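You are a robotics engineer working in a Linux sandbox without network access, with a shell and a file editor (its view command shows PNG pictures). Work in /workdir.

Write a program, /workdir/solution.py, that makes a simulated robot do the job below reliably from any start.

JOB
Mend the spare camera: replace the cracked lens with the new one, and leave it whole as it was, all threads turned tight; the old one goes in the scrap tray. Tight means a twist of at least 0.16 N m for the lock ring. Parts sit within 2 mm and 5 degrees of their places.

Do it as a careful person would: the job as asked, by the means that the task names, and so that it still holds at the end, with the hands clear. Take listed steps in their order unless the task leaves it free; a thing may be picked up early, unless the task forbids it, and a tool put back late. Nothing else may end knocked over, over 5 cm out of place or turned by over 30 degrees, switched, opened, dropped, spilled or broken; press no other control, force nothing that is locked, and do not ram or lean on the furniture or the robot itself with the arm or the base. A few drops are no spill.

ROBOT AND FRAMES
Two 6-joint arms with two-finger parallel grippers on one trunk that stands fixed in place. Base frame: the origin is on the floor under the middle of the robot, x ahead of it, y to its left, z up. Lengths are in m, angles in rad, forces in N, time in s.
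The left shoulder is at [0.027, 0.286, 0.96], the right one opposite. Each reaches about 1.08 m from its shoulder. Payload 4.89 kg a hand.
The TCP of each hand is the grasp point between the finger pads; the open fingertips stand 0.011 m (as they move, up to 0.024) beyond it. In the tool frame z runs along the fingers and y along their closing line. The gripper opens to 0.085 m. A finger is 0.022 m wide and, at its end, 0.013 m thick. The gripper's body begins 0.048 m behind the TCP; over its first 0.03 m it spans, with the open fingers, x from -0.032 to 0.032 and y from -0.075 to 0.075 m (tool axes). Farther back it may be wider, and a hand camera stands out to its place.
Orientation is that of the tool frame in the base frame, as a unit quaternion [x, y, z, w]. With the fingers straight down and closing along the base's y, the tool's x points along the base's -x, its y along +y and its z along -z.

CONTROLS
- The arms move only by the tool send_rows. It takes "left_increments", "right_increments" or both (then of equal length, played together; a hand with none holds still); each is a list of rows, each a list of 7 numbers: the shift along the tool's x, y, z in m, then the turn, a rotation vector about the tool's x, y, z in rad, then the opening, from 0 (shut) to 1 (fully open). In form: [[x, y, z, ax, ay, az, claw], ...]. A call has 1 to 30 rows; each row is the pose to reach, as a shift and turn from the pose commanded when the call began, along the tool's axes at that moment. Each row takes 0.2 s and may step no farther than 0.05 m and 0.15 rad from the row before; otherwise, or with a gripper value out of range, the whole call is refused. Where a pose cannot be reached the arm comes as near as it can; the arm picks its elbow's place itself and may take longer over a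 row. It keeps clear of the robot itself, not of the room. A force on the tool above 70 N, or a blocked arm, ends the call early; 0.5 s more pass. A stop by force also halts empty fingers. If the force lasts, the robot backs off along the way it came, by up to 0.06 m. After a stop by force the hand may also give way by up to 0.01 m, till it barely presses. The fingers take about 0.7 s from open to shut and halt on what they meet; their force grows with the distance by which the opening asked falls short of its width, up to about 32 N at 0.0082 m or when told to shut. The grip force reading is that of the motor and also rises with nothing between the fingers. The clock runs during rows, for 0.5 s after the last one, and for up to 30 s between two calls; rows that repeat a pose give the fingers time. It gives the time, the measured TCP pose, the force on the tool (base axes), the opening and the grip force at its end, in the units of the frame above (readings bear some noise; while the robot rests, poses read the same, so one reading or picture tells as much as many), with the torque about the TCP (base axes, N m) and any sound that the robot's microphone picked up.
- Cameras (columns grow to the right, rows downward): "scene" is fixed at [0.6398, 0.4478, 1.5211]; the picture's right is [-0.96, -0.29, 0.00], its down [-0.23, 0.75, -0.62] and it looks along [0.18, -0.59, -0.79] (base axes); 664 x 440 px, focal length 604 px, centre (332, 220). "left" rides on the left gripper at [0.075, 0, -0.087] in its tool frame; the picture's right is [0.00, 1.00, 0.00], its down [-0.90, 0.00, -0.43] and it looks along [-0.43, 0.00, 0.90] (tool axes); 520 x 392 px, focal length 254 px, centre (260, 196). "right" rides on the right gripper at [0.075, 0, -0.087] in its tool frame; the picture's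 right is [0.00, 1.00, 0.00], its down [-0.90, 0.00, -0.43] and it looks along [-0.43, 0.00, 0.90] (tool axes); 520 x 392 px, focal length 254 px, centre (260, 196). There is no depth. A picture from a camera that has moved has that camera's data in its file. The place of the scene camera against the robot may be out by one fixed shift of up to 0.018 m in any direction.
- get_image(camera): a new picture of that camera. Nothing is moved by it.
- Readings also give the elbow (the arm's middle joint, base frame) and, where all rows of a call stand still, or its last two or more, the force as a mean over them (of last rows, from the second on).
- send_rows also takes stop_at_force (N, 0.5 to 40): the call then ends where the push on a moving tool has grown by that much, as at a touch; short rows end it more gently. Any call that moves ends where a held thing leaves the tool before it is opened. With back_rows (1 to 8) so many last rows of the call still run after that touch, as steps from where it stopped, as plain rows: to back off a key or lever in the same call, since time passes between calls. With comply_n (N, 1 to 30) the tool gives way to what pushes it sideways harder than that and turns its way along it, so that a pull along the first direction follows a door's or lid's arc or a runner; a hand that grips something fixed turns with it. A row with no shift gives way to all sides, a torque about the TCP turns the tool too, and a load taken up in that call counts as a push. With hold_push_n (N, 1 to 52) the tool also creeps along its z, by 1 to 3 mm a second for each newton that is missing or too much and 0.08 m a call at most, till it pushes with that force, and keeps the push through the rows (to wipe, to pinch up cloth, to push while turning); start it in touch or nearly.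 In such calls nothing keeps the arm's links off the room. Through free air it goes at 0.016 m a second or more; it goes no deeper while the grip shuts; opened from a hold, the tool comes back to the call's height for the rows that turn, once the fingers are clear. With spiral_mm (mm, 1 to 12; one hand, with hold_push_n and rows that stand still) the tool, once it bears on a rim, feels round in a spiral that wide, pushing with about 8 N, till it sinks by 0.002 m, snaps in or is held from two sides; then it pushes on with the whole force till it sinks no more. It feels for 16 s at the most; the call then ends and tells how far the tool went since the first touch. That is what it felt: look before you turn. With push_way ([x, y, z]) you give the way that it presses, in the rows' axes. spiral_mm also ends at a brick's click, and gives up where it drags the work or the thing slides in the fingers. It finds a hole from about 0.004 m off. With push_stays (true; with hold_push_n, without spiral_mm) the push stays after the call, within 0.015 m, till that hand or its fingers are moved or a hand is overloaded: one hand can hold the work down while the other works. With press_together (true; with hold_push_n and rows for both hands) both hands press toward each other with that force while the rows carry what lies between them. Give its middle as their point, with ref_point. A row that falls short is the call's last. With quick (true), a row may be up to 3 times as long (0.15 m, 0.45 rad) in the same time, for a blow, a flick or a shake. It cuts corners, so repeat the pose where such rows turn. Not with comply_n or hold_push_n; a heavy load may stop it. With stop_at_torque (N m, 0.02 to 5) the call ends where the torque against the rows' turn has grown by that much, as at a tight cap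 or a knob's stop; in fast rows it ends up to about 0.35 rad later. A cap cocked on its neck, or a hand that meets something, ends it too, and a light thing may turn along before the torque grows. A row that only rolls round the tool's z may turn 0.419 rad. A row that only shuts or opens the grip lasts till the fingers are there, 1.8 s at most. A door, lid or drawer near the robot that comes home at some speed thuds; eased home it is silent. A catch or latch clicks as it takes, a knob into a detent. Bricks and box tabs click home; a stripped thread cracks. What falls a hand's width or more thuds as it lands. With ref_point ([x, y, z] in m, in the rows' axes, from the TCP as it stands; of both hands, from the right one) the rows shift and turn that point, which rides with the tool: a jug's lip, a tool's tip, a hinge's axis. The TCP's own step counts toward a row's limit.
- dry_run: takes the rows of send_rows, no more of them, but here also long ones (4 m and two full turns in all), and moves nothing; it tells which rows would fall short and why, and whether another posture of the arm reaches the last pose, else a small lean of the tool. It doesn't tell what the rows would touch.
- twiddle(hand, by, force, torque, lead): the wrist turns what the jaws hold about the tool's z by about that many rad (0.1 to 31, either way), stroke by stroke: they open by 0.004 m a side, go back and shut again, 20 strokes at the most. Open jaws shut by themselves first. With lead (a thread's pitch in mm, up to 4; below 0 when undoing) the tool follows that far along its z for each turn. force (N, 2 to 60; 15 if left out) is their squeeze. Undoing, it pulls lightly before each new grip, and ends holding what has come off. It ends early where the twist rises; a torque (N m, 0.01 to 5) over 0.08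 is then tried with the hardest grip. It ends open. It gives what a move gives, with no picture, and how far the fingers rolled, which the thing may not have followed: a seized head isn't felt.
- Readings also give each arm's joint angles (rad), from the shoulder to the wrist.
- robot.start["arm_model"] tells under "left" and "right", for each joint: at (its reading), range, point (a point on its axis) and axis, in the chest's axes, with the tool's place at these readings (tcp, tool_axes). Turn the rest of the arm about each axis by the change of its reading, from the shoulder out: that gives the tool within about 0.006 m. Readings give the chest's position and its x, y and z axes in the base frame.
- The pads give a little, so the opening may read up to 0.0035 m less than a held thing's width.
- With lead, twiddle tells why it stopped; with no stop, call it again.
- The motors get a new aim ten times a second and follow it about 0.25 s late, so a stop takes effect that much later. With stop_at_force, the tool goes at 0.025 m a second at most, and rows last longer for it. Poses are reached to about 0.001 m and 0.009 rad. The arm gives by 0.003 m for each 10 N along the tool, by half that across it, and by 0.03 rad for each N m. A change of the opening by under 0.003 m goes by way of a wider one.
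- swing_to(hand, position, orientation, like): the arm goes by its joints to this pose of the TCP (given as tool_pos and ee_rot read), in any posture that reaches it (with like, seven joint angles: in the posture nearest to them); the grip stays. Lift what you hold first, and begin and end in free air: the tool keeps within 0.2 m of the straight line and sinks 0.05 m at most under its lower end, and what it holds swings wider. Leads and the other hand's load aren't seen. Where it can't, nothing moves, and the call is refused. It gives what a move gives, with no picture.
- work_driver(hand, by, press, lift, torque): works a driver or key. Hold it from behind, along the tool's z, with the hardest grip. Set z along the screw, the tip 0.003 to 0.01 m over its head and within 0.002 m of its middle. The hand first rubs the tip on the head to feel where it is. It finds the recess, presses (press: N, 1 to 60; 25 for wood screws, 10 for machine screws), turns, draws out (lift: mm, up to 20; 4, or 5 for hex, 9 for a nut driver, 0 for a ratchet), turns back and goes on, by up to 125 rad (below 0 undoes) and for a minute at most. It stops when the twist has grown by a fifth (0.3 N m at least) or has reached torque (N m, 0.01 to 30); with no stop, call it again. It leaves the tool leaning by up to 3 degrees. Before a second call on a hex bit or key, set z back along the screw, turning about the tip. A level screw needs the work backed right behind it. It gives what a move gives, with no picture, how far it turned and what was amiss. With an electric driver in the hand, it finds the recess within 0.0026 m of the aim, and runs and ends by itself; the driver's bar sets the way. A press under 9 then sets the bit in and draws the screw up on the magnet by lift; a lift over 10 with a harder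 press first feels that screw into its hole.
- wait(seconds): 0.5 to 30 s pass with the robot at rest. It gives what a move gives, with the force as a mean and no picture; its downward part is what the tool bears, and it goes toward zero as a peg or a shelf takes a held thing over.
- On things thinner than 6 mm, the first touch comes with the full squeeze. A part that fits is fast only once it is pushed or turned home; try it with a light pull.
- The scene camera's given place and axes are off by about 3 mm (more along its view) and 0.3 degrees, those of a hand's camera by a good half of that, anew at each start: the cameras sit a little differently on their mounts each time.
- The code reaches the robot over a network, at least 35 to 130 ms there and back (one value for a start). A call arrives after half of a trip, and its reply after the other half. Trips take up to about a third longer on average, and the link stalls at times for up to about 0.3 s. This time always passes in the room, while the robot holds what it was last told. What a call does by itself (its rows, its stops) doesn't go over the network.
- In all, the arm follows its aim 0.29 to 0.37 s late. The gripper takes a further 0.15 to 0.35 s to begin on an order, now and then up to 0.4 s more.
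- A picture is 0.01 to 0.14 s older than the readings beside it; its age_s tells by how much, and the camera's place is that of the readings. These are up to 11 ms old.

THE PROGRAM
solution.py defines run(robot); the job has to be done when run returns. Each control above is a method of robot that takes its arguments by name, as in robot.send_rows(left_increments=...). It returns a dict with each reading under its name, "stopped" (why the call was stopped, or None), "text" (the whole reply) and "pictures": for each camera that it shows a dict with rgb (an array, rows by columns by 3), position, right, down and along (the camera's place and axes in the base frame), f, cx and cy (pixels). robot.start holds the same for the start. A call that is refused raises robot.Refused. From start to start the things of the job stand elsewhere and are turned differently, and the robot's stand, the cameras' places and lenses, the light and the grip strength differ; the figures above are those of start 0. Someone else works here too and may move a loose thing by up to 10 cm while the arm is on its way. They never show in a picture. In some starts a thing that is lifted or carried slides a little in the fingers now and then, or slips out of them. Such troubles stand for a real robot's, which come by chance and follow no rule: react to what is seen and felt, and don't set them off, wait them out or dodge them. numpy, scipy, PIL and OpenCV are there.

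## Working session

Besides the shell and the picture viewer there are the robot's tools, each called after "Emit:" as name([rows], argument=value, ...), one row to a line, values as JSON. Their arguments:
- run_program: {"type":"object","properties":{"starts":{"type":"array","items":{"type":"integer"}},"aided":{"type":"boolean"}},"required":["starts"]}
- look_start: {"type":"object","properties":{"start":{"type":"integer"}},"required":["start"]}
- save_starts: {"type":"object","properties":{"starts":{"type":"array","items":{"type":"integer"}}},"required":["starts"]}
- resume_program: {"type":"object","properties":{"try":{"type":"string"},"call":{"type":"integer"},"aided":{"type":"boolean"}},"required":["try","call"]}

Start 0 reads:
clock: 0.0
left_tool_pos: [0.5354, 0.1661, 1.1116]
left_ee_rot: [0.0, 1.0, 0.0, 0.0]
left_ft_force: [-0.7, 0.1, 0.3]
left_moment: [0.0, -0.02, 0.03]
left_width: 0.0854
left_grip_force: 0.2
left_joint angles: [0.239, 0.073, 0.0, 1.576, 1.649, 1.571, 0.239]
left_elbow: [0.0878, 0.4048, 1.3804]
right_tool_pos: [0.518, -0.2142, 1.0589]
right_ee_rot: [0.0, 1.0, 0.0, 0.0]
right_ft_force: [0.6, 0.1, -0.7]
right_moment: [0.0, 0.03, -0.01]
right_width: 0.0853
right_grip_force: 0.1
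right_joint angles: [0.152, 0.002, 0.0, 1.785, 1.787, 1.571, 0.152]
right_elbow: [0.0635, -0.4127, 1.3866]
chest position: [-0.0001, -0.0002, 0.9601]
chest axes: [[1.0, -0.0002, 0.0], [0.0002, 1.0, 0.0], [0.0, 0.0, 1.0]]
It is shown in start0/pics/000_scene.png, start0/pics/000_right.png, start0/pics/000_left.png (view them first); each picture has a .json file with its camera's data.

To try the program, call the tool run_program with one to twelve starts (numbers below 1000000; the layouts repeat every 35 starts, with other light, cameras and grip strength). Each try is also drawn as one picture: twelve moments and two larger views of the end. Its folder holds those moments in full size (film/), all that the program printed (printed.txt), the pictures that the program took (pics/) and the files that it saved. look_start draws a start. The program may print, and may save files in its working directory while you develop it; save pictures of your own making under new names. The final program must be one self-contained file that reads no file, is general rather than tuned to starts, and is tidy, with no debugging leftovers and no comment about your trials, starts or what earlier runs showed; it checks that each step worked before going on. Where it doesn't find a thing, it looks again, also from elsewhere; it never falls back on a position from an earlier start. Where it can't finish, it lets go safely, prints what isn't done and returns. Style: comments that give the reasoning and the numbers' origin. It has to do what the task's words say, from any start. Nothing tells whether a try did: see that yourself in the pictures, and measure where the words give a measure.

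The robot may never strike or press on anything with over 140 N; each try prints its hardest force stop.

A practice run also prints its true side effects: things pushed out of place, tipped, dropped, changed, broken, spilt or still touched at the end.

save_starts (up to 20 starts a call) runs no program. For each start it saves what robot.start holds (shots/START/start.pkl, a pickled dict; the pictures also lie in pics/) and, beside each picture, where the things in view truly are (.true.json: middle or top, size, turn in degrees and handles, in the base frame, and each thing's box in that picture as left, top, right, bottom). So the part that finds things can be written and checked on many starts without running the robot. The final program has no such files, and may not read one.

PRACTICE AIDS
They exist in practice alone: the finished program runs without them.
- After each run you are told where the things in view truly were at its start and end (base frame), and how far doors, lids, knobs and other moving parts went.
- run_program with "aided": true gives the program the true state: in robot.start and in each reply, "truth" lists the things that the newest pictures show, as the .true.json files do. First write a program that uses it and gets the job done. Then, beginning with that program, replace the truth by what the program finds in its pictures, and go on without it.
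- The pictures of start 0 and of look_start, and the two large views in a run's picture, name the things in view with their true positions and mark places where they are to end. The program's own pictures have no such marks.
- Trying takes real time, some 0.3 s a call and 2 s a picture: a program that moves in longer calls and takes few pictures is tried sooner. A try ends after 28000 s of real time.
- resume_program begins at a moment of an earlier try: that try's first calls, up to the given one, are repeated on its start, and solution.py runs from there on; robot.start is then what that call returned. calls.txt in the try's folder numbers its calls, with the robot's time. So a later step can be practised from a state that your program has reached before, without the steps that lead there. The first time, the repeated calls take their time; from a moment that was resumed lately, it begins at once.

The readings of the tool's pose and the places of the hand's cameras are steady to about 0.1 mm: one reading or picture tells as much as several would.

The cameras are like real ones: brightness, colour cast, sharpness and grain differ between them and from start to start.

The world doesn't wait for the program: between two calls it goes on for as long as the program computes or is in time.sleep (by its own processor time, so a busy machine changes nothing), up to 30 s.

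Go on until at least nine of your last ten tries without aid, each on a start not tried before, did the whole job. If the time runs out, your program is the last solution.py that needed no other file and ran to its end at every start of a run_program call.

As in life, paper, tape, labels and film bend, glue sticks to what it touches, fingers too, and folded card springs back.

```bash
cd /workdir; ls -laR . | head -50; cat start0/pics/*.json
```

```text
.:
total 16
drwxr-xr-x  4 agent agent 4096 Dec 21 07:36 .
drwxr-xr-x 22 root  root  4096 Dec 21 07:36 ..
drwxr-xr-x  2 agent agent 4096 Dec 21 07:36 pics
drwxr-xr-x  3 agent agent 4096 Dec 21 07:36 start0

./pics:
total 8
drwxr-xr-x 2 agent agent 4096 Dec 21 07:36 .
drwxr-xr-x 4 agent agent 4096 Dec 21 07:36 ..

./start0:
total 12
drwxr-xr-x 3 agent agent 4096 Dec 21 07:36 .
drwxr-xr-x 4 agent agent 4096 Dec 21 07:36 ..
drwxr-xr-x 2 agent agent 4096 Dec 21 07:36 pics

./start0/pics:
total 856
drwxr-xr-x 2 agent agent   4096 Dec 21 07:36 .
drwxr-xr-x 3 agent agent   4096 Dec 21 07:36 ..
-rw-r--r-- 1 agent agent    196 Jan  1  1970 000_left.json
-rw-r--r-- 1 agent agent 235746 Jan  1  1970 000_left.png
-rw-r--r-- 1 agent agent    197 Jan  1  1970 000_right.json
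-rw-r--r-- 1 agent agent 228006 Jan  1  1970 000_right.png
-rw-r--r-- 1 agent agent    198 Jan  1  1970 000_scene.json
-rw-r--r-- 1 agent agent 388917 Jan  1  1970 000_scene.png
{"position": [0.4599, 0.1662, 1.1996], "right": [0.0006, 1.0, -0.0012], "down": [0.9018, 0.0001, 0.4324], "along": [0.4324, -0.0014, -0.9018], "f": 254.0, "cx": 260.0, "cy": 196.0, "age_s": 0.041}{"position": [0.4428, -0.2141, 1.1459], "right": [0.0006, 1.0, -0.0005], "down": [0.9017, -0.0003, 0.4325], "along": [0.4325, -0.0007, -0.9017], "f": 254.0, "cx": 260.0, "cy": 196.0, "age_s": 0.04}{"position": [0.6398, 0.4478, 1.5211], "right": [-0.9561, -0.2929, 0.0], "down": [-0.2299, 0.7506, -0.6194], "along": [0.1814, -0.5923, -0.785], "f": 604.4, "cx": 332.0, "cy": 220.0, "age_s": 0.043}
```

View /workdir/start0/pics/000_scene.png

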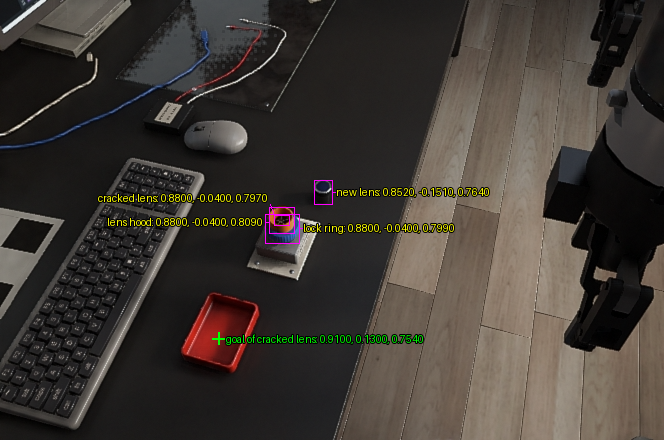

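View /workdir/start0/pics/000_right.png

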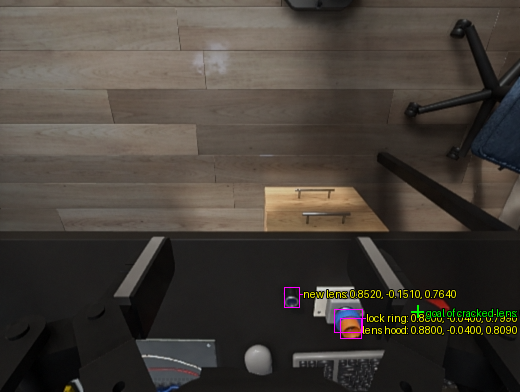

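View /workdir/start0/pics/000_left.png

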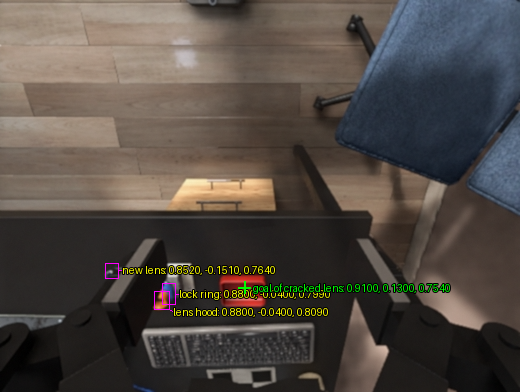

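Emit:
save_starts(starts=[0,1,2,3,4,5,6,7,8,9,10,11,12,13,14,15,16,17,18,19])

```text
shots/0: start.pkl, pics/000_scene.true.json, pics/000_right.true.json, pics/000_left.true.json
shots/1: start.pkl, pics/000_scene.true.json, pics/000_right.true.json, pics/000_left.true.json
shots/2: start.pkl, pics/000_scene.true.json, pics/000_right.true.json, pics/000_left.true.json
shots/3: start.pkl, pics/000_scene.true.json, pics/000_right.true.json, pics/000_left.true.json
shots/4: start.pkl, pics/000_scene.true.json, pics/000_right.true.json, pics/000_left.true.json
shots/5: start.pkl, pics/000_scene.true.json, pics/000_right.true.json, pics/000_left.true.json
shots/6: start.pkl, pics/000_scene.true.json, pics/000_right.true.json, pics/000_left.true.json
shots/7: start.pkl, pics/000_scene.true.json, pics/000_right.true.json, pics/000_left.true.json
shots/8: start.pkl, pics/000_scene.true.json, pics/000_right.true.json, pics/000_left.true.json
shots/9: start.pkl, pics/000_scene.true.json, pics/000_right.true.json, pics/000_left.true.json
shots/10: start.pkl, pics/000_scene.true.json, pics/000_right.true.json, pics/000_left.true.json
shots/11: start.pkl, pics/000_scene.true.json, pics/000_right.true.json, pics/000_left.true.json
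shots/12: start.pkl, pics/000_scene.true.json, pics/000_right.true.json, pics/000_left.true.json
shots/13: start.pkl, pics/000_scene.true.json, pics/000_right.true.json, pics/000_left.true.json
shots/14: start.pkl, pics/000_scene.true.json, pics/000_right.true.json, pics/000_left.true.json
shots/15: start.pkl, pics/000_scene.true.json, pics/000_right.true.json, pics/000_left.true.json
shots/16: start.pkl, pics/000_scene.true.json, pics/000_right.true.json, pics/000_left.true.json
shots/17: start.pkl, pics/000_scene.true.json, pics/000_right.true.json, pics/000_left.true.json
shots/18: start.pkl, pics/000_scene.true.json, pics/000_right.true.json, pics/000_left.true.json
shots/19: start.pkl, pics/000_scene.true.json, pics/000_right.true.json, pics/000_left.true.json
```

```bash
cd /workdir; ls -R . | head -60; nproc; free -g; python3 -V; python3 -c "import cv2,scipy,numpy;print(cv2.__version__,scipy.__version__,numpy.__version__)"
```

```text
.:
pics
shots
start0

./pics:

./shots:
0
1
10
11
12
13
14
15
16
17
18
19
2
3
4
5
6
7
8
9

./shots/0:
pics
start.pkl

./shots/0/pics:
000_left.json
000_left.png
000_left.true.json
000_right.json
000_right.png
000_right.true.json
000_scene.json
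000_scene.png
000_scene.true.json

./shots/1:
pics
start.pkl

./shots/1/pics:
000_left.json
000_left.png
000_left.true.json
000_right.json
000_right.png
000_right.true.json
000_scene.json
000_scene.png
000_scene.true.json

./shots/10:
2
               total        used        free      shared  buff/cache   available
Mem:               3           0           3           0           0           3
Swap:              0           0           0
Python 3.13.15
4.12.0 1.16.1 2.3.5
```

```bash
cd /workdir; cat shots/0/pics/000_scene.true.json; echo; cat shots/1/pics/000_scene.true.json; echo; python3 -c "
import pickle
d=pickle.load(open('shots/0/start.pkl','rb'))
for k,v in d.items():
    if k=='pictures':
        for c,p in v.items(): print(c,{a:(b if a!='rgb' else b.shape) for a,b in p.items()})
    else: print(k,repr(v))
"
```

```text
{"time_s": 0.0, "things": [{"name": "new lens", "centre": [0.852, -0.151, 0.764], "size": [0.028, 0.028, 0.028], "yaw": 141.0, "tilt": 0, "foot_top_z": [0.75, 0.778], "box": [314, 180, 332, 204]}, {"name": "lens hood", "centre": [0.88, -0.04, 0.809], "size": [0.04, 0.04, 0.028], "yaw": -90.0, "tilt": 0, "foot_top_z": [0.795, 0.823], "box": [269, 207, 294, 233]}, {"name": "lock ring", "centre": [0.88, -0.04, 0.799], "size": [0.05, 0.05, 0.015], "yaw": -90.0, "tilt": 0, "foot_top_z": [0.791, 0.806], "box": [265, 214, 299, 243]}, {"name": "cracked lens", "centre": [0.88, -0.04, 0.797], "size": [0.028, 0.028, 0.028], "yaw": -90.0, "tilt": 0, "foot_top_z": [0.783, 0.811], "box": [274, 215, 289, 225]}, {"name": "scrap tray", "top": [0.91, 0.13, 0.754], "size": [0.092, 0.067], "yaw": -90.0}]}
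{"time_s": 0.0, "things": [{"name": "new lens", "centre": [0.859, -0.168, 0.764], "size": [0.028, 0.028, 0.028], "yaw": 128.0, "tilt": 0, "foot_top_z": [0.75, 0.778], "box": [307, 354, 332, 388]}, {"name": "lens hood", "centre": [0.88, -0.04, 0.809], "size": [0.04, 0.04, 0.028], "yaw": -90.0, "tilt": 0, "foot_top_z": [0.795, 0.823], "box": [391, 279, 422, 309]}, {"name": "lock ring", "centre": [0.88, -0.04, 0.799], "size": [0.05, 0.05, 0.015], "yaw": -90.0, "tilt": 0, "foot_top_z": [0.791, 0.806], "box": [385, 289, 427, 322]}, {"name": "cracked lens", "centre": [0.88, -0.04, 0.797], "size": [0.028, 0.028, 0.028], "yaw": -90.0, "tilt": 0, "foot_top_z": [0.783, 0.811], "box": [398, 290, 415, 297]}, {"name": "scrap tray", "top": [0.91, 0.13, 0.754], "size": [0.092, 0.067], "yaw": -90.0}, {"name": "scrap tray", "centre": [0.91, 0.13, 0.761], "size": [0.1, 0.075, 0.022], "yaw": -90.0, "tilt": 0, "foot_top_z": [0.75, 0.772], "box": [456, 245, 538, 309]}]}
stopped None
text 'clock: 0.0\nleft_tool_pos: [0.5354, 0.1661, 1.1116]\nleft_ee_rot: [0.0, 1.0, 0.0, 0.0]\nleft_ft_force: [-0.7, 0.1, 0.3]\nleft_moment: [0.0, -0.02, 0.03]\nleft_width: 0.0854\nleft_grip_force: 0.2\nleft_joint angles: [0.239, 0.073, 0.0, 1.576, 1.649, 1.571, 0.239]\nleft_elbow: [0.0878, 0.4048, 1.3804]\nright_tool_pos: [0.518, -0.2142, 1.0589]\nright_ee_rot: [0.0, 1.0, 0.0, 0.0]\nright_ft_force: [0.6, 0.1, -0.7]\nright_moment: [0.0, 0.03, -0.01]\nright_width: 0.0853\nright_grip_force: 0.1\nright_joint angles: [0.152, 0.002, 0.0, 1.785, 1.787, 1.571, 0.152]\nright_elbow: [0.0635, -0.4127, 1.3866]\nchest position: [-0.0001, -0.0002, 0.9601]\nchest axes: [[1.0, -0.0002, 0.0], [0.0002, 1.0, 0.0], [0.0, 0.0, 1.0]]'
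clock 0.0
left_tool_pos [0.5354, 0.1661, 1.1116]
left_ee_rot [0.0, 1.0, 0.0, 0.0]
left_ft_force [-0.7, 0.1, 0.3]
left_moment [0.0, -0.02, 0.03]
left_width 0.0854
left_grip_force 0.2
left_joint angles [0.239, 0.073, 0.0, 1.576, 1.649, 1.571, 0.239]
left_elbow [0.0878, 0.4048, 1.3804]
right_tool_pos [0.518, -0.2142, 1.0589]
right_ee_rot [0.0, 1.0, 0.0, 0.0]
right_ft_force [0.6, 0.1, -0.7]
right_moment [0.0, 0.03, -0.01]
right_width 0.0853
right_grip_force 0.1
right_joint angles [0.152, 0.002, 0.0, 1.785, 1.787, 1.571, 0.152]
right_elbow [0.0635, -0.4127, 1.3866]
chest position [-0.0001, -0.0002, 0.9601]
chest axes [[1.0, -0.0002, 0.0], [0.0002, 1.0, 0.0], [0.0, 0.0, 1.0]]
scene {'position': array([0.6398, 0.4478, 1.5211]), 'right': array([-0.9561, -0.2929,  0.    ]), 'down': array([-0.2299,  0.7506, -0.6194]), 'along': array([ 0.1814, -0.5923, -0.785 ]), 'f': 604.4, 'cx': 332.0, 'cy': 220.0, 'age_s': 0.043, 'rgb': (440, 664, 3)}
right {'position': array([ 0.4428, -0.2141,  1.1459]), 'right': array([ 6.e-04,  1.e+00, -5.e-04]), 'down': array([ 9.017e-01, -3.000e-04,  4.325e-01]), 'along': array([ 4.325e-01, -7.000e-04, -9.017e-01]), 'f': 254.0, 'cx': 260.0, 'cy': 196.0, 'age_s': 0.04, 'rgb': (392, 520, 3)}
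left {'position': array([0.4599, 0.1662, 1.1996]), 'right': array([ 6.0e-04,  1.0e+00, -1.2e-03]), 'down': array([9.018e-01, 1.000e-04, 4.324e-01]), 'along': array([ 0.4324, -0.0014, -0.9018]), 'f': 254.0, 'cx': 260.0, 'cy': 196.0, 'age_s': 0.041, 'rgb': (392, 520, 3)}
arm_model {'left': {'at': [0.23876, 0.07278, 0.0, 1.57533, 1.64864, 1.57062, 0.23876], 'range': [[-2.96706, 2.96706], [-1.65806, 1.95477], [0.0, 0.0], [0.03491, 2.86234], [-1.15192, 4.76475], [-2.96706, 2.96706], [-3.05433, 3.05433]], 'point': [[0.06, 0.42, 0.0], [0.0274, 0.2859, 0.0], [0.0274, 0.2859, 0.0], [0.0884, 0.4059, 0.4239], [0.4681, 0.3134, 0.3936], [0.4381, 0.19, 0.3936], [0.5353, 0.1664, 0.2936]], 'axis': [[0.0, 0.0, -1.0], [0.2365, 0.9716, 0.0], [0.0, 0.0, 0.0], [0.2365, 0.9716, 0.0], [-0.2365, -0.9716, 0.0], [0.9716, -0.2365, 0.0004], [-0.0003, 0.0003, 1.0]], 'slides': [False, False, False, False, False, False, False], 'tcp': [0.5353, 0.1663, 0.1516], 'tool_axes': [[-1.0, 0.0, -0.0003], [0.0, 1.0, -0.0003], [0.0003, -0.0003, -1.0]]}, 'right': {'at': [0.15202, 0.00209, 0.0, 1.78495, 1.78722, 1.57045, 0.15219], 'range': [[-2.96706, 2.96706], [-1.65806, 1.95477], [0.0, 0.0], [0.03491, 2.86234], [-1.15192, 4.76475], [-2.96706, 2.96706], [-3.05433, 3.05433]], 'point': [[0.06, -0.42, 0.0], [0.0391, -0.2836, 0.0], [0.0391, -0.2836, 0.0], [0.0598, -0.4129, 0.425], [0.4383, -0.355, 0.3409], [0.4191, -0.2295, 0.3409], [0.5179, -0.2143, 0.2409]], 'axis': [[0.0, 0.0, 1.0], [-0.1514, 0.9885, 0.0], [0.0, 0.0, 0.0], [-0.1514, 0.9885, 0.0], [0.1514, -0.9885, 0.0], [-0.9885, -0.1514, -0.0002], [0.0002, 0.0003, -1.0]], 'slides': [False, False, False, False, False, False, False], 'tcp': [0.5179, -0.2142, 0.0988], 'tool_axes': [[-1.0, 0.0003, -0.0002], [0.0003, 1.0, 0.0003], [0.0002, 0.0003, -1.0]]}}
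```

Emit:
save_starts(starts=[20,21,22,23,24,25,26,27,28,29,30,31,32,33,34])

```text
shots/20: start.pkl, pics/000_scene.true.json, pics/000_right.true.json, pics/000_left.true.json
shots/21: start.pkl, pics/000_scene.true.json, pics/000_right.true.json, pics/000_left.true.json
shots/22: start.pkl, pics/000_scene.true.json, pics/000_right.true.json, pics/000_left.true.json
shots/23: start.pkl, pics/000_scene.true.json, pics/000_right.true.json, pics/000_left.true.json
shots/24: start.pkl, pics/000_scene.true.json, pics/000_right.true.json, pics/000_left.true.json
shots/25: start.pkl, pics/000_scene.true.json, pics/000_right.true.json, pics/000_left.true.json
shots/26: start.pkl, pics/000_scene.true.json, pics/000_right.true.json, pics/000_left.true.json
shots/27: start.pkl, pics/000_scene.true.json, pics/000_right.true.json, pics/000_left.true.json
shots/28: start.pkl, pics/000_scene.true.json, pics/000_right.true.json, pics/000_left.true.json
shots/29: start.pkl, pics/000_scene.true.json, pics/000_right.true.json, pics/000_left.true.json
shots/30: start.pkl, pics/000_scene.true.json, pics/000_right.true.json, pics/000_left.true.json
shots/31: start.pkl, pics/000_scene.true.json, pics/000_right.true.json, pics/000_left.true.json
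shots/32: start.pkl, pics/000_scene.true.json, pics/000_right.true.json, pics/000_left.true.json
shots/33: start.pkl, pics/000_scene.true.json, pics/000_right.true.json, pics/000_left.true.json
shots/34: start.pkl, pics/000_scene.true.json, pics/000_right.true.json, pics/000_left.true.json
```

```bash
cd /workdir; cat > /tmp/a.py <<'E'
import pickle,json,numpy as np
from PIL import Image
ims=[]
for s in range(35):
    d=pickle.load(open(f'shots/{s}/start.pkl','rb'))
    T={}
    for c in ['scene','left','right']:
        for t in json.load(open(f'shots/{s}/pics/000_{c}.true.json'))['things']:
            T[t['name']+('T' if 'top' in t else '')]=t
    print(s,[ (k,t.get('centre',t.get('top')),t['yaw']) for k,t in T.items() if k in('new lens','lens hood','scrap trayT')], d['left_tool_pos'],d['right_tool_pos'],d['chest position'],d['pictures']['scene']['position'],d['pictures']['scene']['f'],d['pictures']['right']['f'],d['pictures']['scene']['rgb'].shape, {k:t['size'] for k,t in T.items()} if s<3 else '', set(T))
    ims.append(d['pictures']['scene']['rgb'])
for j in range(0,35,9):
    W=Image.new('RGB',(664*3,440*3))
    for i,im in enumerate(ims[j:j+9]): W.paste(Image.fromarray(im),(664*(i%3),440*(i//3)))
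    W.save(f'/tmp/m{j}.png')
E
python3 /tmp/a.py
```

```text
0 [('new lens', [0.852, -0.151, 0.764], 141.0), ('lens hood', [0.88, -0.04, 0.809], -90.0), ('scrap trayT', [0.91, 0.13, 0.754], -90.0)] [0.5354, 0.1661, 1.1116] [0.518, -0.2142, 1.0589] [-0.0001, -0.0002, 0.9601] [0.6398 0.4478 1.5211] 604.4 254.0 (440, 664, 3) {'new lens': [0.028, 0.028, 0.028], 'lens hood': [0.04, 0.04, 0.028], 'lock ring': [0.05, 0.05, 0.015], 'cracked lens': [0.028, 0.028, 0.028], 'scrap trayT': [0.092, 0.067]} {'cracked lens', 'new lens', 'lock ring', 'scrap trayT', 'lens hood'}
1 [('new lens', [0.859, -0.168, 0.764], 128.0), ('lens hood', [0.88, -0.04, 0.809], -90.0), ('scrap trayT', [0.91, 0.13, 0.754], -90.0)] [0.5389, 0.154, 1.0071] [0.6313, -0.2448, 1.037] [-0.0001, 0.0, 0.9599] [ 1.1914 -0.5013  1.3002] 604.4 254.0 (440, 664, 3) {'new lens': [0.028, 0.028, 0.028], 'lens hood': [0.04, 0.04, 0.028], 'lock ring': [0.05, 0.05, 0.015], 'cracked lens': [0.028, 0.028, 0.028], 'scrap trayT': [0.092, 0.067], 'scrap tray': [0.1, 0.075, 0.022]} {'scrap tray', 'cracked lens', 'new lens', 'lock ring', 'scrap trayT', 'lens hood'}
2 [('new lens', [0.78, -0.104, 0.764], 31.0), ('lens hood', [0.83, 0.01, 0.809], -90.0), ('scrap trayT', [0.86, 0.18, 0.754], -90.0)] [0.6886, 0.3542, 1.006] [0.6545, -0.3357, 1.0313] [0.0, -0.0, 0.96] [ 1.0982 -0.4328  1.4728] 604.4 254.0 (440, 664, 3) {'new lens': [0.028, 0.028, 0.028], 'lens hood': [0.04, 0.04, 0.028], 'lock ring': [0.05, 0.05, 0.015], 'cracked lens': [0.028, 0.028, 0.028], 'scrap trayT': [0.092, 0.067], 'scrap tray': [0.1, 0.075, 0.022]} {'scrap tray', 'cracked lens', 'new lens', 'lock ring', 'scrap trayT', 'lens hood'}
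3 [('new lens', [0.825, -0.205, 0.764], 8.0), ('lens hood', [0.88, -0.09, 0.809], -90.0), ('scrap trayT', [0.91, 0.08, 0.754], -90.0)] [0.5434, 0.1381, 1.0091] [0.6406, -0.2707, 1.0074] [-0.0001, -0.0, 0.9601] [ 1.2178 -0.0644  1.4927] 588.8 254.0 (440, 664, 3)  {'scrap tray', 'cracked lens', 'new lens', 'lock ring', 'scrap trayT', 'lens hood'}
4 [('new lens', [0.724, -0.151, 0.764], -165.0), ('lens hood', [0.73, -0.04, 0.809], -90.0), ('scrap trayT', [0.76, 0.13, 0.754], -90.0)] [0.539, 0.1539, 1.0132] [0.5984, -0.2157, 1.0356] [-0.0001, -0.0, 0.96] [0.988  0.3462 1.442 ] 563.8 254.0 (440, 664, 3)  {'scrap tray', 'cracked lens', 'new lens', 'lock ring', 'computer mouse', 'scrap trayT', 'lens hood'}
5 [('new lens', [0.84, -0.259, 0.764], -92.0), ('lens hood', [0.78, -0.09, 0.809], -90.0), ('scrap trayT', [0.728, -0.241, 0.754], 77.0)] [0.6444, 0.1225, 1.0046] [0.5892, -0.3678, 1.0164] [0.0, 0.0, 0.9601] [ 1.0201 -0.6289  1.3115] 535.6 254.0 (440, 664, 3)  {'scrap tray', 'cracked lens', 'new lens', 'lock ring', 'scrap trayT', 'lens hood'}
6 [('new lens', [0.927, -0.235, 0.764], -6.0), ('lens hood', [0.88, -0.14, 0.809], -90.0), ('scrap trayT', [0.91, 0.03, 0.754], -90.0)] [0.5469, 0.1227, 1.0815] [0.5928, -0.3518, 1.0409] [-0.0001, -0.0001, 0.9602] [ 0.8609 -0.6193  1.5118] 529.7 254.0 (440, 664, 3)  {'cracked lens', 'new lens', 'lock ring', 'scrap trayT', 'lens hood'}
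7 [('new lens', [0.817, -0.261, 0.764], -29.0), ('lens hood', [0.88, -0.14, 0.809], -90.0), ('scrap trayT', [0.792, -0.097, 0.757], 32.0)] [0.6142, 0.1487, 1.0283] [0.5919, -0.356, 1.0897] [0.0001, -0.0001, 0.9599] [ 1.2122 -0.2554  1.5064] 604.4 254.0 (440, 664, 3)  {'scrap tray', 'cracked lens', 'new lens', 'lock ring', 'scrap trayT', 'lens hood'}
8 [('new lens', [0.91, -0.361, 0.764], -161.0), ('lens hood', [0.88, -0.14, 0.809], -90.0), ('scrap trayT', [0.853, -0.262, 0.754], 33.0)] [0.6273, 0.1252, 1.0408] [0.6023, -0.5226, 1.1104] [-0.0001, 0.0001, 0.9599] [ 1.2176 -0.9913  1.692 ] 604.4 254.0 (440, 664, 3)  {'cracked lens', 'new lens', 'lock ring', 'scrap trayT', 'lens hood'}
9 [('new lens', [0.829, -0.043, 0.764], -114.0), ('lens hood', [0.73, 0.01, 0.809], -90.0), ('scrap trayT', [0.667, -0.109, 0.754], 104.0)] [0.5718, 0.2641, 1.0096] [0.5185, -0.2133, 1.0341] [-0.0, 0.0, 0.9601] [1.0272 0.3181 1.4566] 604.4 254.0 (440, 664, 3)  {'scrap tray', 'cracked lens', 'new lens', 'lock ring', 'scrap trayT', 'lens hood'}
10 [('new lens', [0.888, -0.249, 0.764], -157.0), ('lens hood', [0.83, -0.04, 0.809], -90.0), ('scrap trayT', [0.86, 0.13, 0.754], -90.0)] [0.5222, 0.2037, 1.0982] [0.6544, -0.3845, 1.0349] [-0.0, 0.0, 0.96] [ 1.2563 -0.2924  1.5166] 503.3 254.0 (440, 664, 3)  {'cracked lens', 'new lens', 'lock ring', 'scrap trayT', 'lens hood'}
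11 [('new lens', [0.844, -0.249, 0.764], 152.0), ('lens hood', [0.78, -0.09, 0.809], -90.0), ('scrap trayT', [0.81, 0.08, 0.754], -90.0)] [0.5326, 0.1748, 1.0896] [0.5658, -0.3327, 1.0794] [-0.0, 0.0001, 0.96] [1.0931 0.1445 1.5601] 552.6 254.0 (440, 664, 3)  {'scrap tray', 'cracked lens', 'new lens', 'lock ring', 'scrap trayT', 'lens hood'}
12 [('new lens', [0.839, -0.238, 0.764], 113.0), ('lens hood', [0.83, -0.14, 0.809], -90.0), ('scrap trayT', [0.863, -0.046, 0.757], 20.0)] [0.5527, 0.0926, 1.0413] [0.6435, -0.3828, 1.0102] [0.0, 0.0, 0.96] [ 1.117  -0.9843  1.5369] 604.4 254.0 (440, 664, 3)  {'scrap tray', 'cracked lens', 'new lens', 'lock ring', 'scrap trayT', 'lens hood'}
13 [('new lens', [0.762, -0.134, 0.764], -28.0), ('lens hood', [0.78, -0.04, 0.809], -90.0), ('scrap trayT', [0.769, 0.053, 0.757], 171.0)] [0.5388, 0.1547, 1.0597] [0.5121, -0.2275, 1.0593] [-0.0003, 0.0, 0.9601] [0.9089 0.3636 1.4668] 569.1 254.0 (440, 664, 3)  {'scrap tray', 'cracked lens', 'new lens', 'lock ring', 'scrap trayT', 'lens hood'}
14 [('new lens', [0.933, -0.211, 0.764], -67.0), ('lens hood', [0.83, -0.14, 0.809], -90.0), ('scrap trayT', [0.86, 0.03, 0.754], -90.0)] [0.5311, 0.1798, 1.0946] [0.4996, -0.254, 1.0666] [0.0001, 0.0001, 0.9601] [ 0.9222 -0.4626  1.5498] 419.9 254.0 (440, 664, 3)  {'cracked lens', 'new lens', 'lock ring', 'scrap trayT', 'lens hood'}
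15 [('new lens', [0.852, -0.154, 0.764], -80.0), ('lens hood', [0.88, -0.04, 0.809], -90.0), ('scrap trayT', [0.91, 0.13, 0.754], -90.0)] [0.6472, 0.2801, 1.0952] [0.5192, -0.2114, 1.0796] [-0.0001, -0.0, 0.9599] [ 1.3499 -0.0491  1.416 ] 571.3 254.0 (440, 664, 3)  {'cracked lens', 'new lens', 'lock ring', 'scrap trayT', 'lens hood'}
16 [('new lens', [0.72, -0.224, 0.764], -149.0), ('lens hood', [0.73, -0.09, 0.809], -90.0), ('scrap trayT', [0.76, 0.08, 0.754], -90.0)] [0.6811, 0.2498, 1.0569] [0.6925, -0.413, 1.0151] [0.0, 0.0001, 0.96] [ 1.1202 -0.355   1.4926] 604.4 254.0 (440, 664, 3)  {'white wire', 'servo battery box', 'new lens', 'computer mouse', 'scrap trayT', 'scrap tray', 'red wire', 'cracked lens', 'lock ring', 'lens hood'}
17 [('new lens', [0.84, -0.314, 0.764], -169.0), ('lens hood', [0.83, -0.09, 0.809], -90.0), ('scrap trayT', [0.86, 0.08, 0.754], -90.0)] [0.6256, 0.1687, 1.0715] [0.5252, -0.3476, 1.0253] [0.0, -0.0, 0.9599] [ 1.1008 -0.3248  1.5468] 520.8 254.0 (440, 664, 3)  {'scrap tray', 'cracked lens', 'new lens', 'lock ring', 'scrap trayT', 'lens hood'}
18 [('new lens', [0.862, -0.282, 0.764], 131.0), ('lens hood', [0.83, -0.14, 0.809], -90.0), ('scrap trayT', [0.86, 0.03, 0.754], -90.0)] [0.6131, 0.1637, 1.1002] [0.5807, -0.3695, 1.0682] [0.0, 0.0, 0.96] [ 1.1667 -0.4825  1.4491] 489.2 254.0 (440, 664, 3)  {'scrap tray', 'cracked lens', 'new lens', 'lock ring', 'scrap trayT', 'lens hood'}
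19 [('new lens', [0.894, -0.174, 0.764], -29.0), ('lens hood', [0.88, -0.04, 0.809], -90.0), ('scrap trayT', [0.91, 0.13, 0.754], -90.0)] [0.54, 0.1497, 1.0971] [0.6611, -0.3028, 1.0511] [0.0, 0.0, 0.96] [1.0067 0.3204 1.5456] 482.8 254.0 (440, 664, 3)  {'cracked lens', 'new lens', 'lock ring', 'scrap trayT', 'lens hood'}
20 [('new lens', [0.873, -0.267, 0.764], -22.0), ('lens hood', [0.83, -0.04, 0.809], -90.0), ('scrap trayT', [0.86, 0.13, 0.754], -90.0)] [0.5373, 0.1597, 1.0185] [0.5022, -0.2493, 1.0635] [0.0, -0.0002, 0.96] [0.8461 0.5408 1.4086] 501.3 254.0 (440, 664, 3)  {'scrap tray', 'cracked lens', 'new lens', 'lock ring', 'scrap trayT', 'lens hood'}
21 [('new lens', [0.946, -0.192, 0.764], -82.0), ('lens hood', [0.88, -0.04, 0.809], -90.0), ('scrap trayT', [0.91, 0.13, 0.754], -90.0)] [0.6272, 0.2204, 1.0522] [0.6821, -0.3398, 1.0766] [-0.0001, 0.0, 0.96] [ 1.476  -0.435   1.7544] 604.4 254.0 (440, 664, 3)  {'scrap tray', 'cracked lens', 'new lens', 'lock ring', 'scrap trayT', 'lens hood'}
22 [('new lens', [0.802, -0.372, 0.764], -57.0), ('lens hood', [0.78, -0.14, 0.809], -90.0), ('scrap trayT', [0.691, -0.119, 0.757], -127.0)] [0.5545, 0.0811, 1.0961] [0.6051, -0.3709, 1.0878] [0.0001, -0.0001, 0.9599] [1.1638 0.0525 1.4647] 604.4 254.0 (440, 664, 3)  {'scrap tray', 'cracked lens', 'new lens', 'lock ring', 'scrap trayT', 'lens hood'}
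23 [('new lens', [0.959, -0.222, 0.764], 37.0), ('lens hood', [0.88, -0.14, 0.809], -90.0), ('scrap trayT', [0.91, 0.03, 0.754], -90.0)] [0.5279, 0.1887, 1.1097] [0.4976, -0.3433, 1.0518] [0.0002, -0.0001, 0.9599] [1.4268 0.5682 1.6155] 604.4 254.0 (440, 664, 3)  {'cracked lens', 'new lens', 'lock ring', 'scrap trayT', 'lens hood'}
24 [('new lens', [0.883, -0.111, 0.764], -40.0), ('lens hood', [0.78, -0.04, 0.809], -90.0), ('scrap trayT', [0.687, -0.004, 0.754], -105.0)] [0.5308, 0.1802, 1.021] [0.5897, -0.3117, 1.0204] [-0.0, 0.0001, 0.96] [ 1.0619 -0.4177  1.4391] 526.4 254.0 (440, 664, 3)  {'scrap tray', 'cracked lens', 'new lens', 'lock ring', 'scrap trayT', 'lens hood'}
25 [('new lens', [0.862, -0.097, 0.764], -9.0), ('lens hood', [0.83, 0.01, 0.809], -90.0), ('scrap trayT', [0.86, 0.18, 0.754], -90.0)] [0.5592, 0.2477, 1.0848] [0.576, -0.2028, 1.1017] [-0.0001, -0.0, 0.9599] [1.1862 0.4112 1.3829] 503.3 254.0 (440, 664, 3)  {'cracked lens', 'new lens', 'lock ring', 'scrap trayT', 'lens hood'}
26 [('new lens', [0.771, -0.136, 0.764], 159.0), ('lens hood', [0.78, 0.01, 0.809], -90.0), ('scrap trayT', [0.81, 0.18, 0.754], -90.0)] [0.6274, 0.2139, 1.0782] [0.6271, -0.3225, 1.0338] [-0.0001, -0.0, 0.96] [ 1.1515 -0.1931  1.5385] 604.4 254.0 (440, 664, 3)  {'scrap tray', 'cracked lens', 'new lens', 'lock ring', 'scrap trayT', 'lens hood'}
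27 [('new lens', [0.69, -0.063, 0.764], -109.0), ('lens hood', [0.73, 0.06, 0.809], -90.0), ('scrap trayT', [0.694, 0.152, 0.757], -88.0)] [0.6363, 0.3625, 1.0451] [0.6825, -0.27, 1.0117] [0.0002, -0.0001, 0.96] [1.1869 0.2307 1.4039] 589.1 254.0 (440, 664, 3)  {'white wire', 'servo battery box', 'new lens', 'computer mouse', 'scrap trayT', 'scrap tray', 'red wire', 'cracked lens', 'lock ring', 'lens hood'}
28 [('new lens', [0.833, -0.173, 0.764], 149.0), ('lens hood', [0.78, 0.01, 0.809], -90.0), ('scrap trayT', [0.81, 0.18, 0.754], -90.0)] [0.5258, 0.1941, 1.0047] [0.6431, -0.3117, 1.0655] [-0.0, -0.0002, 0.9598] [ 1.1666 -0.2008  1.5203] 588.4 254.0 (440, 664, 3)  {'scrap tray', 'cracked lens', 'new lens', 'lock ring', 'scrap trayT', 'lens hood'}
29 [('new lens', [0.686, -0.184, 0.764], 111.0), ('lens hood', [0.78, -0.09, 0.809], -90.0), ('scrap trayT', [0.81, 0.08, 0.754], -90.0)] [0.5217, 0.2052, 1.0465] [0.5972, -0.3752, 1.0173] [0.0001, -0.0, 0.9599] [ 0.8784 -0.5539  1.492 ] 603.0 254.0 (440, 664, 3)  {'scrap tray', 'cracked lens', 'new lens', 'lock ring', 'scrap trayT', 'lens hood'}
30 [('new lens', [0.808, -0.08, 0.764], 176.0), ('lens hood', [0.88, 0.06, 0.809], -90.0), ('scrap trayT', [0.91, 0.23, 0.754], -90.0)] [0.5513, 0.3143, 1.006] [0.5408, -0.1478, 1.0113] [-0.0001, 0.0001, 0.9602] [1.2155 0.3026 1.473 ] 532.0 254.0 (440, 664, 3)  {'scrap tray', 'cracked lens', 'new lens', 'lock ring', 'scrap trayT', 'lens hood'}
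31 [('new lens', [0.925, -0.277, 0.764], -91.0), ('lens hood', [0.88, -0.14, 0.809], -90.0), ('scrap trayT', [0.91, 0.03, 0.754], -90.0)] [0.584, 0.1971, 1.0747] [0.4975, -0.2583, 1.1076] [0.0, -0.0001, 0.9601] [ 1.2757 -0.0747  1.5097] 508.2 254.0 (440, 664, 3)  {'cracked lens', 'new lens', 'lock ring', 'scrap trayT', 'lens hood'}
32 [('new lens', [0.915, -0.255, 0.764], 73.0), ('lens hood', [0.83, -0.09, 0.809], -90.0), ('scrap trayT', [0.86, 0.08, 0.754], -90.0)] [0.5327, 0.1745, 1.0838] [0.661, -0.3935, 1.0919] [0.0, 0.0001, 0.9601] [ 1.1713 -0.5388  1.4649] 482.2 254.0 (440, 664, 3)  {'cracked lens', 'new lens', 'lock ring', 'scrap trayT', 'lens hood'}
33 [('new lens', [0.775, -0.166, 0.764], -45.0), ('lens hood', [0.83, -0.04, 0.809], -90.0), ('scrap trayT', [0.86, 0.13, 0.754], -90.0)] [0.5301, 0.1823, 1.0681] [0.5517, -0.2277, 1.1111] [-0.0001, 0.0, 0.9602] [1.0495 0.2748 1.5283] 466.9 254.0 (440, 664, 3)  {'cracked lens', 'new lens', 'lock ring', 'scrap trayT', 'lens hood'}
34 [('new lens', [0.87, -0.053, 0.764], -99.0), ('lens hood', [0.78, 0.01, 0.809], -90.0), ('scrap trayT', [0.81, 0.18, 0.754], -90.0)] [0.5892, 0.329, 1.0708] [0.5017, -0.2501, 1.0835] [0.0002, 0.0, 0.96] [ 1.0212 -0.3402  1.5724] 527.0 254.0 (440, 664, 3)  {'scrap tray', 'cracked lens', 'new lens', 'lock ring', 'scrap trayT', 'lens hood'}
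```

View /tmp/m0.png

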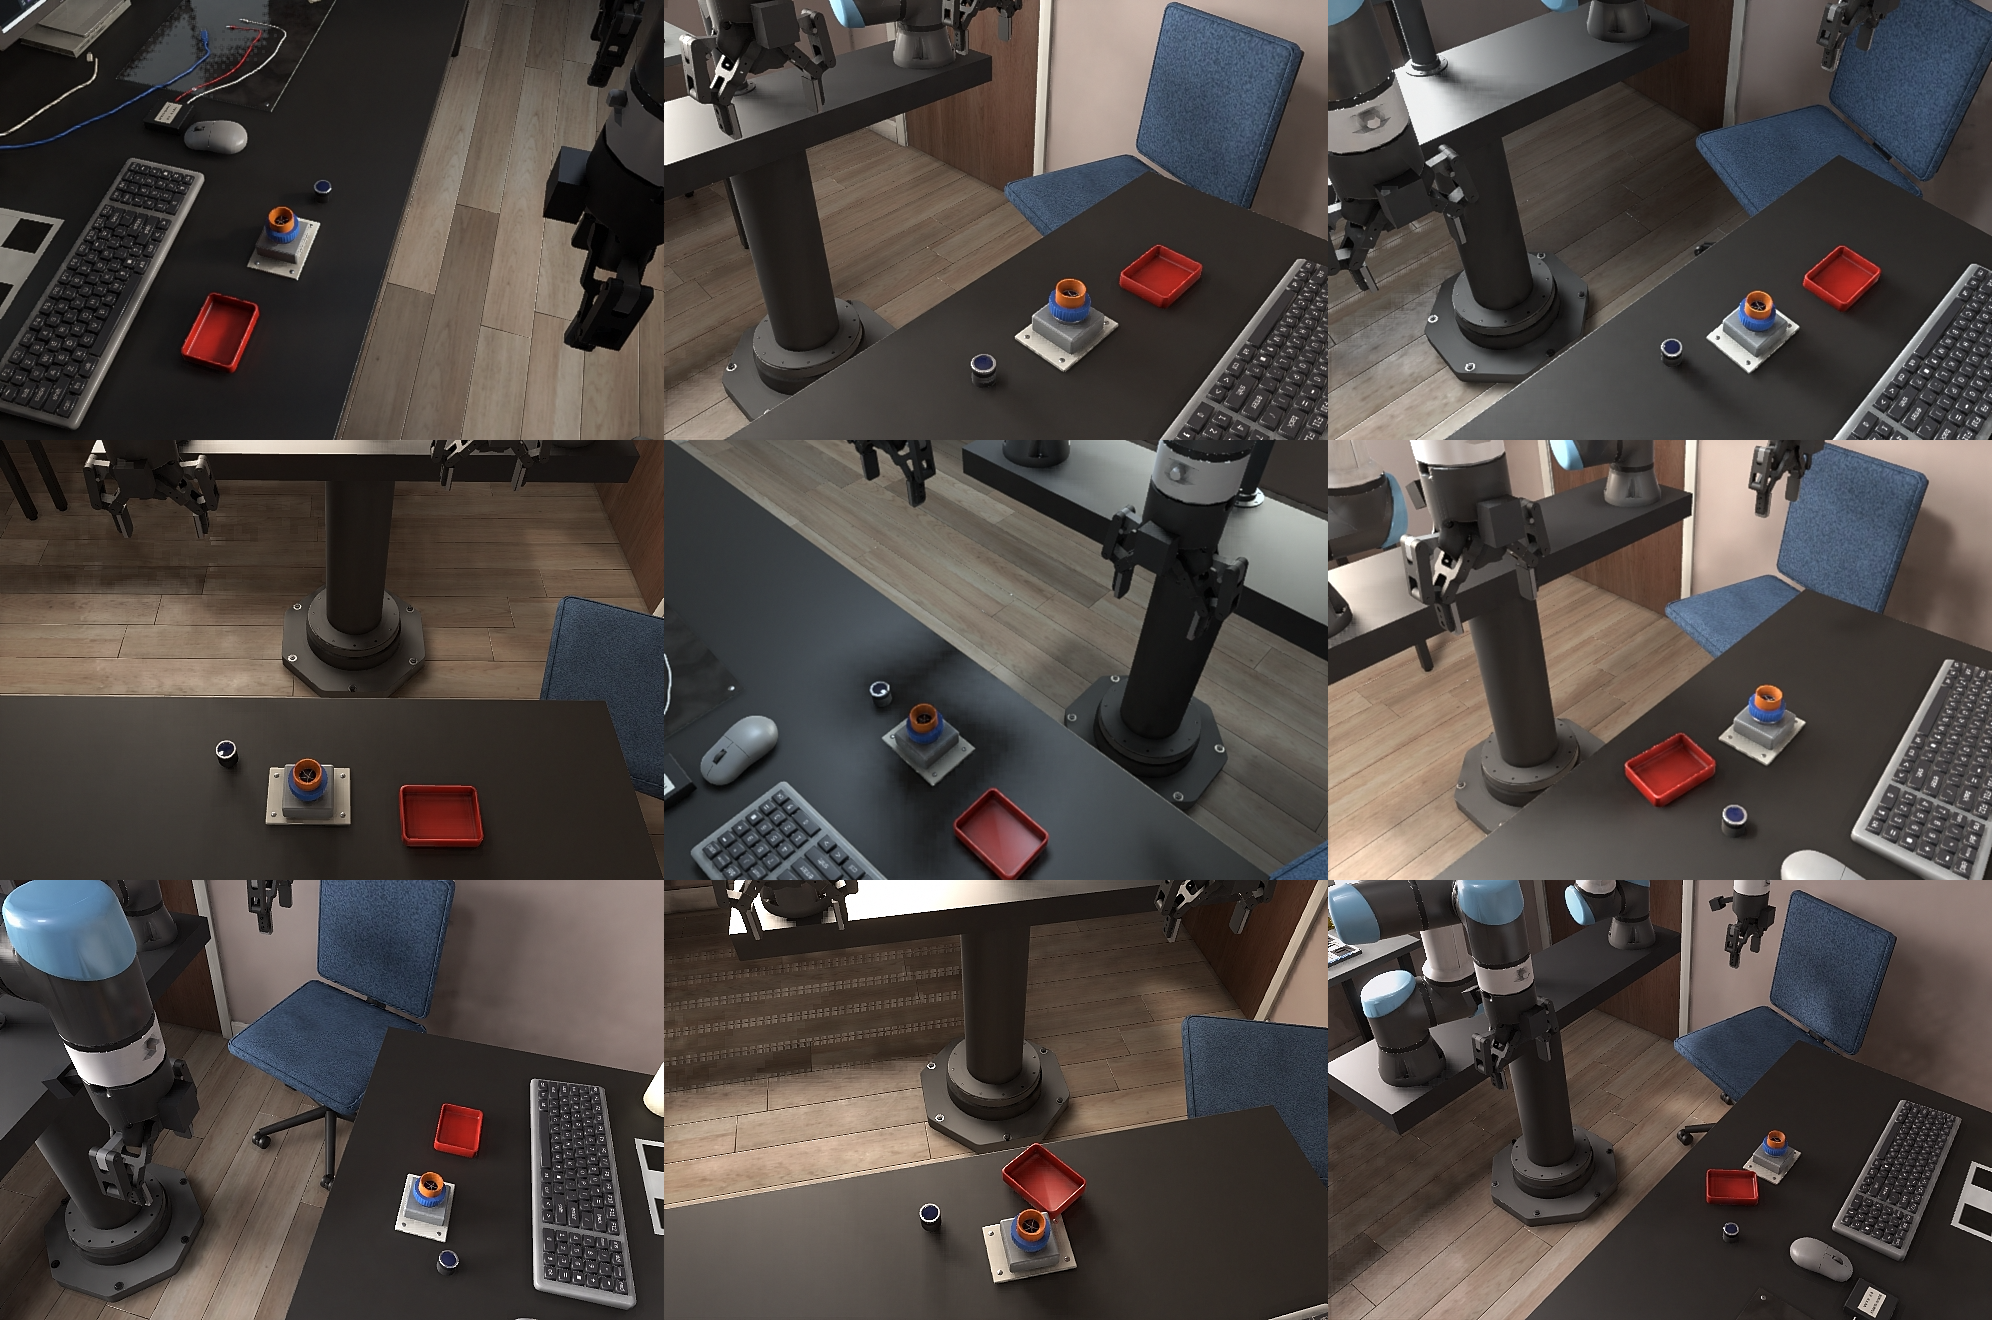

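```bash
cd /workdir; mkdir -p dev; cat > dev/base.py <<'E'
import numpy as np, cv2, json
from scipy.spatial.transform import Rotation as Rot
def down(yaw=0.0):
    return Rot.from_euler('z',yaw)*Rot.from_quat([0,1,0,0])
class Arm:
    def __init__(s,robot,hand):
        s.r=robot; s.h=hand; s.last=robot.start
        s.p=np.array(robot.start[hand+'_tool_pos']); s.R=Rot.from_quat(robot.start[hand+'_ee_rot']); s.claw=min(1,robot.start[hand+'_width']/0.085)
    def sync(s,rep):
        s.last=rep; s.p=np.array(rep[s.h+'_tool_pos']); s.R=Rot.from_quat(rep[s.h+'_ee_rot'])
    def log(s,tag,rep):
        h=s.h
        print(tag,'t',rep['clock'],'p',rep[h+'_tool_pos'],'yaw %.3f'%(Rot.from_quat(rep[h+'_ee_rot'])*down().inv()).as_rotvec()[2],'F',rep[h+'_ft_force'],'M',rep[h+'_moment'],'w',rep[h+'_width'],'g',rep[h+'_grip_force'],'j7',rep[h+'_joint angles'][-1],'stop',rep['stopped'])
        ex=[l for l in rep['text'].split('\n') if not l.startswith(('left_','right_','clock','chest'))]
        if ex: print('    ',ex)
    def move(s,p=None,R=None,claw=None,step=0.04,astep=0.14,hold=0,**kw):
        p=s.p if p is None else np.array(p,float); R=s.R if R is None else R
        if claw is not None: s.claw=claw
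        while True:
            d=s.R.inv().apply(p-s.p); a=(s.R.inv()*R).as_rotvec()
            n=max(1,int(np.ceil(np.linalg.norm(d)/step)),int(np.ceil(np.linalg.norm(a)/astep)))
            m=min(n,30-hold)
            rows=[[*map(float,d*(i+1)/n),*map(float,a*(i+1)/n),float(s.claw)] for i in range(m)]
            rows+= [rows[-1]]*hold
            rep=s.r.send_rows(**{s.h+'_increments':rows},**kw)
            s.last=rep; s.log('move',rep)
            if rep['stopped'] or kw.get('hold_push_n') or kw.get('comply_n'):
                s.sync(rep); return rep
            s.p=s.p+s.R.apply(d*m/n); s.R=s.R*Rot.from_rotvec(a*m/n)
            if m==n: return rep
    def pic(s,cam=None):
        cam=cam or s.h
        return s.r.get_image(camera=cam)['pictures'][cam]
    def twiddle(s,**kw):
        rep=s.r.twiddle(hand=s.h,**kw); s.log('twiddle %s'%kw,rep); s.sync(rep); return rep
E
cat > dev/t1.py <<'E'
def run(robot):
    a=Arm(robot,'right')
    C=np.array([0.88,-0.04,0.8])
    a.move([0.80,-0.04,0.95],down()); a.pic()
    print(a.last['text']); print(a.last.keys())
    a.move([0.88,-0.04,0.87],down()); a.pic()
    a.move([0.88,-0.04,0.845],down()); a.pic()
    a.move([0.91,-0.04,0.85],down()); a.pic()
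    a.move([0.94,-0.04,0.85],down()); a.pic()
    a.move([0.88,-0.04,0.87],down())
    R=Rot.from_euler('y',-0.6)*down()
    a.move(C-R.apply([0,0,0.06]),R); a.pic()
    a.move([0.852,-0.151,0.86],down()); a.pic()
    a.move([0.852,-0.151,0.80],down()); a.pic()
    a.move([0.8,-0.151,0.9],down()); a.pic('scene')
E
cat dev/base.py dev/t1.py > solution.py
```

```text
(no output)
```

Emit:
run_program(starts=[0], aided=true)

```text
start 0: the program ran to its end; ended at 14 s after 19 calls; force stops 0; side effects: none; picture: runs/003_start0/film.png
truly, at the start (base frame, m): new lens middle [0.852, -0.151, 0.764], turned 141.0 degrees; lens hood middle [0.88, -0.04, 0.809], turned -90.0 degrees; lock ring middle [0.88, -0.04, 0.799], turned -90.0 degrees; cracked lens middle [0.88, -0.04, 0.797], turned -90.0 degrees; scrap tray top [0.91, 0.13, 0.754], turned -90.0 degrees
truly, at the end (base frame, m): new lens middle [0.852, -0.151, 0.764], turned 141.0 degrees; lens hood middle [0.88, -0.04, 0.809], turned -90.0 degrees; lock ring middle [0.88, -0.04, 0.799], turned -90.0 degrees; cracked lens middle [0.88, -0.04, 0.797], turned -90.0 degrees; scrap tray top [0.91, 0.13, 0.754], turned -90.0 degrees; computer mouse middle [1.07, -0.215, 0.769], turned -82.0 degrees; scrap tray middle [0.91, 0.13, 0.761], turned -90.0 degrees
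0]]
dict_keys(['stopped', 'text', 'clock', 'left_tool_pos', 'left_ee_rot', 'left_ft_force', 'left_moment', 'left_width', 'left_grip_force', 'left_joint angles', 'left_elbow', 'right_tool_pos', 'right_ee_rot', 'right_ft_force', 'right_moment', 'right_width', 'right_grip_force', 'right_joint angles', 'right_elbow', "right joints allow a turn about the tool's z of", 'chest position', 'chest axes', 'truth', 'pictures'])
move t 4.0 p [0.8816, -0.04, 0.8708] yaw 0.000 F [0.8, 0.1, 0.7] M [0.02, 0.02, 0.01] w 0.0853 g 0.0 j7 0.284 stop None
     ["right joints allow a turn about the tool's z of: [2.618, -3.316]"]
move t 4.9 p [0.8813, -0.0399, 0.8467] yaw 0.000 F [0.3, -0.2, 0.3] M [-0.01, 0.03, 0.01] w 0.0853 g 0.0 j7 0.284 stop None
     ["right joints allow a turn about the tool's z of: [2.618, -3.316]"]
move t 6.0 p [0.895, -0.04, 0.8485] yaw 0.000 F [-0.8, -0.2, -0.3] M [0.0, -0.06, -0.01] w 0.0853 g 0.1 j7 0.281 stop None
     ['right hand out of reach, approached as far as the arm can: row 1 (row 1: joint 3 at its end (1 is at the shoulder); short by 0.016 m and 0.0 rad)', "right joints allow a turn about the tool's z of: [2.793, -3.316]"]
move t 7.0 p [0.8957, -0.0411, 0.8473] yaw 0.000 F [0.5, 0.6, 0.2] M [-0.02, -0.03, -0.02] w 0.0853 g 0.1 j7 0.279 stop None
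     ['right hand out of reach, approached as far as the arm can: row 1 (row 1: joint 3 at its end (1 is at the shoulder); short by 0.028 m and 0.0 rad)', "right joints allow a turn about the tool's z of: [2.793, -3.316]"]
move t 8.4 p [0.8356, -0.0423, 0.8678] yaw 0.000 F [-0.4, -0.7, -0.2] M [-0.01, 0.01, -0.04] w 0.0853 g 0.0 j7 0.298 stop None
     ["right joints allow a turn about the tool's z of: [2.618, -3.316]"]
move t 10.1 p [0.8021, -0.0419, 0.8481] yaw 0.002 F [0.1, 0.8, 0.2] M [-0.01, 0.0, -0.02] w 0.0853 g 0.0 j7 0.305 stop None
     ["right joints allow a turn about the tool's z of: [2.618, -3.316]"]
move t 11.8 p [0.8078, -0.1538, 0.8587] yaw 0.002 F [-0.4, 0.6, 0.6] M [0.01, 0.02, 0.02] w 0.0853 g 0.0 j7 0.169 stop None
     ["right joints allow a turn about the tool's z of: [2.793, -3.142]"]
move t 12.9 p [0.8082, -0.1549, 0.7972] yaw 0.002 F [-0.3, 0.0, 0.5] M [-0.02, 0.01, 0.02] w 0.0853 g 0.1 j7 0.169 stop None
     ["right joints allow a turn about the tool's z of: [2.793, -3.142]"]
move t 14.3 p [0.754, -0.154, 0.8985] yaw 0.002 F [-0.4, -0.4, 0.5] M [-0.02, -0.05, 0.0] w 0.0853 g 0.1 j7 0.182 stop None
     ["right joints allow a turn about the tool's z of: [2.793, -3.142]"]
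```

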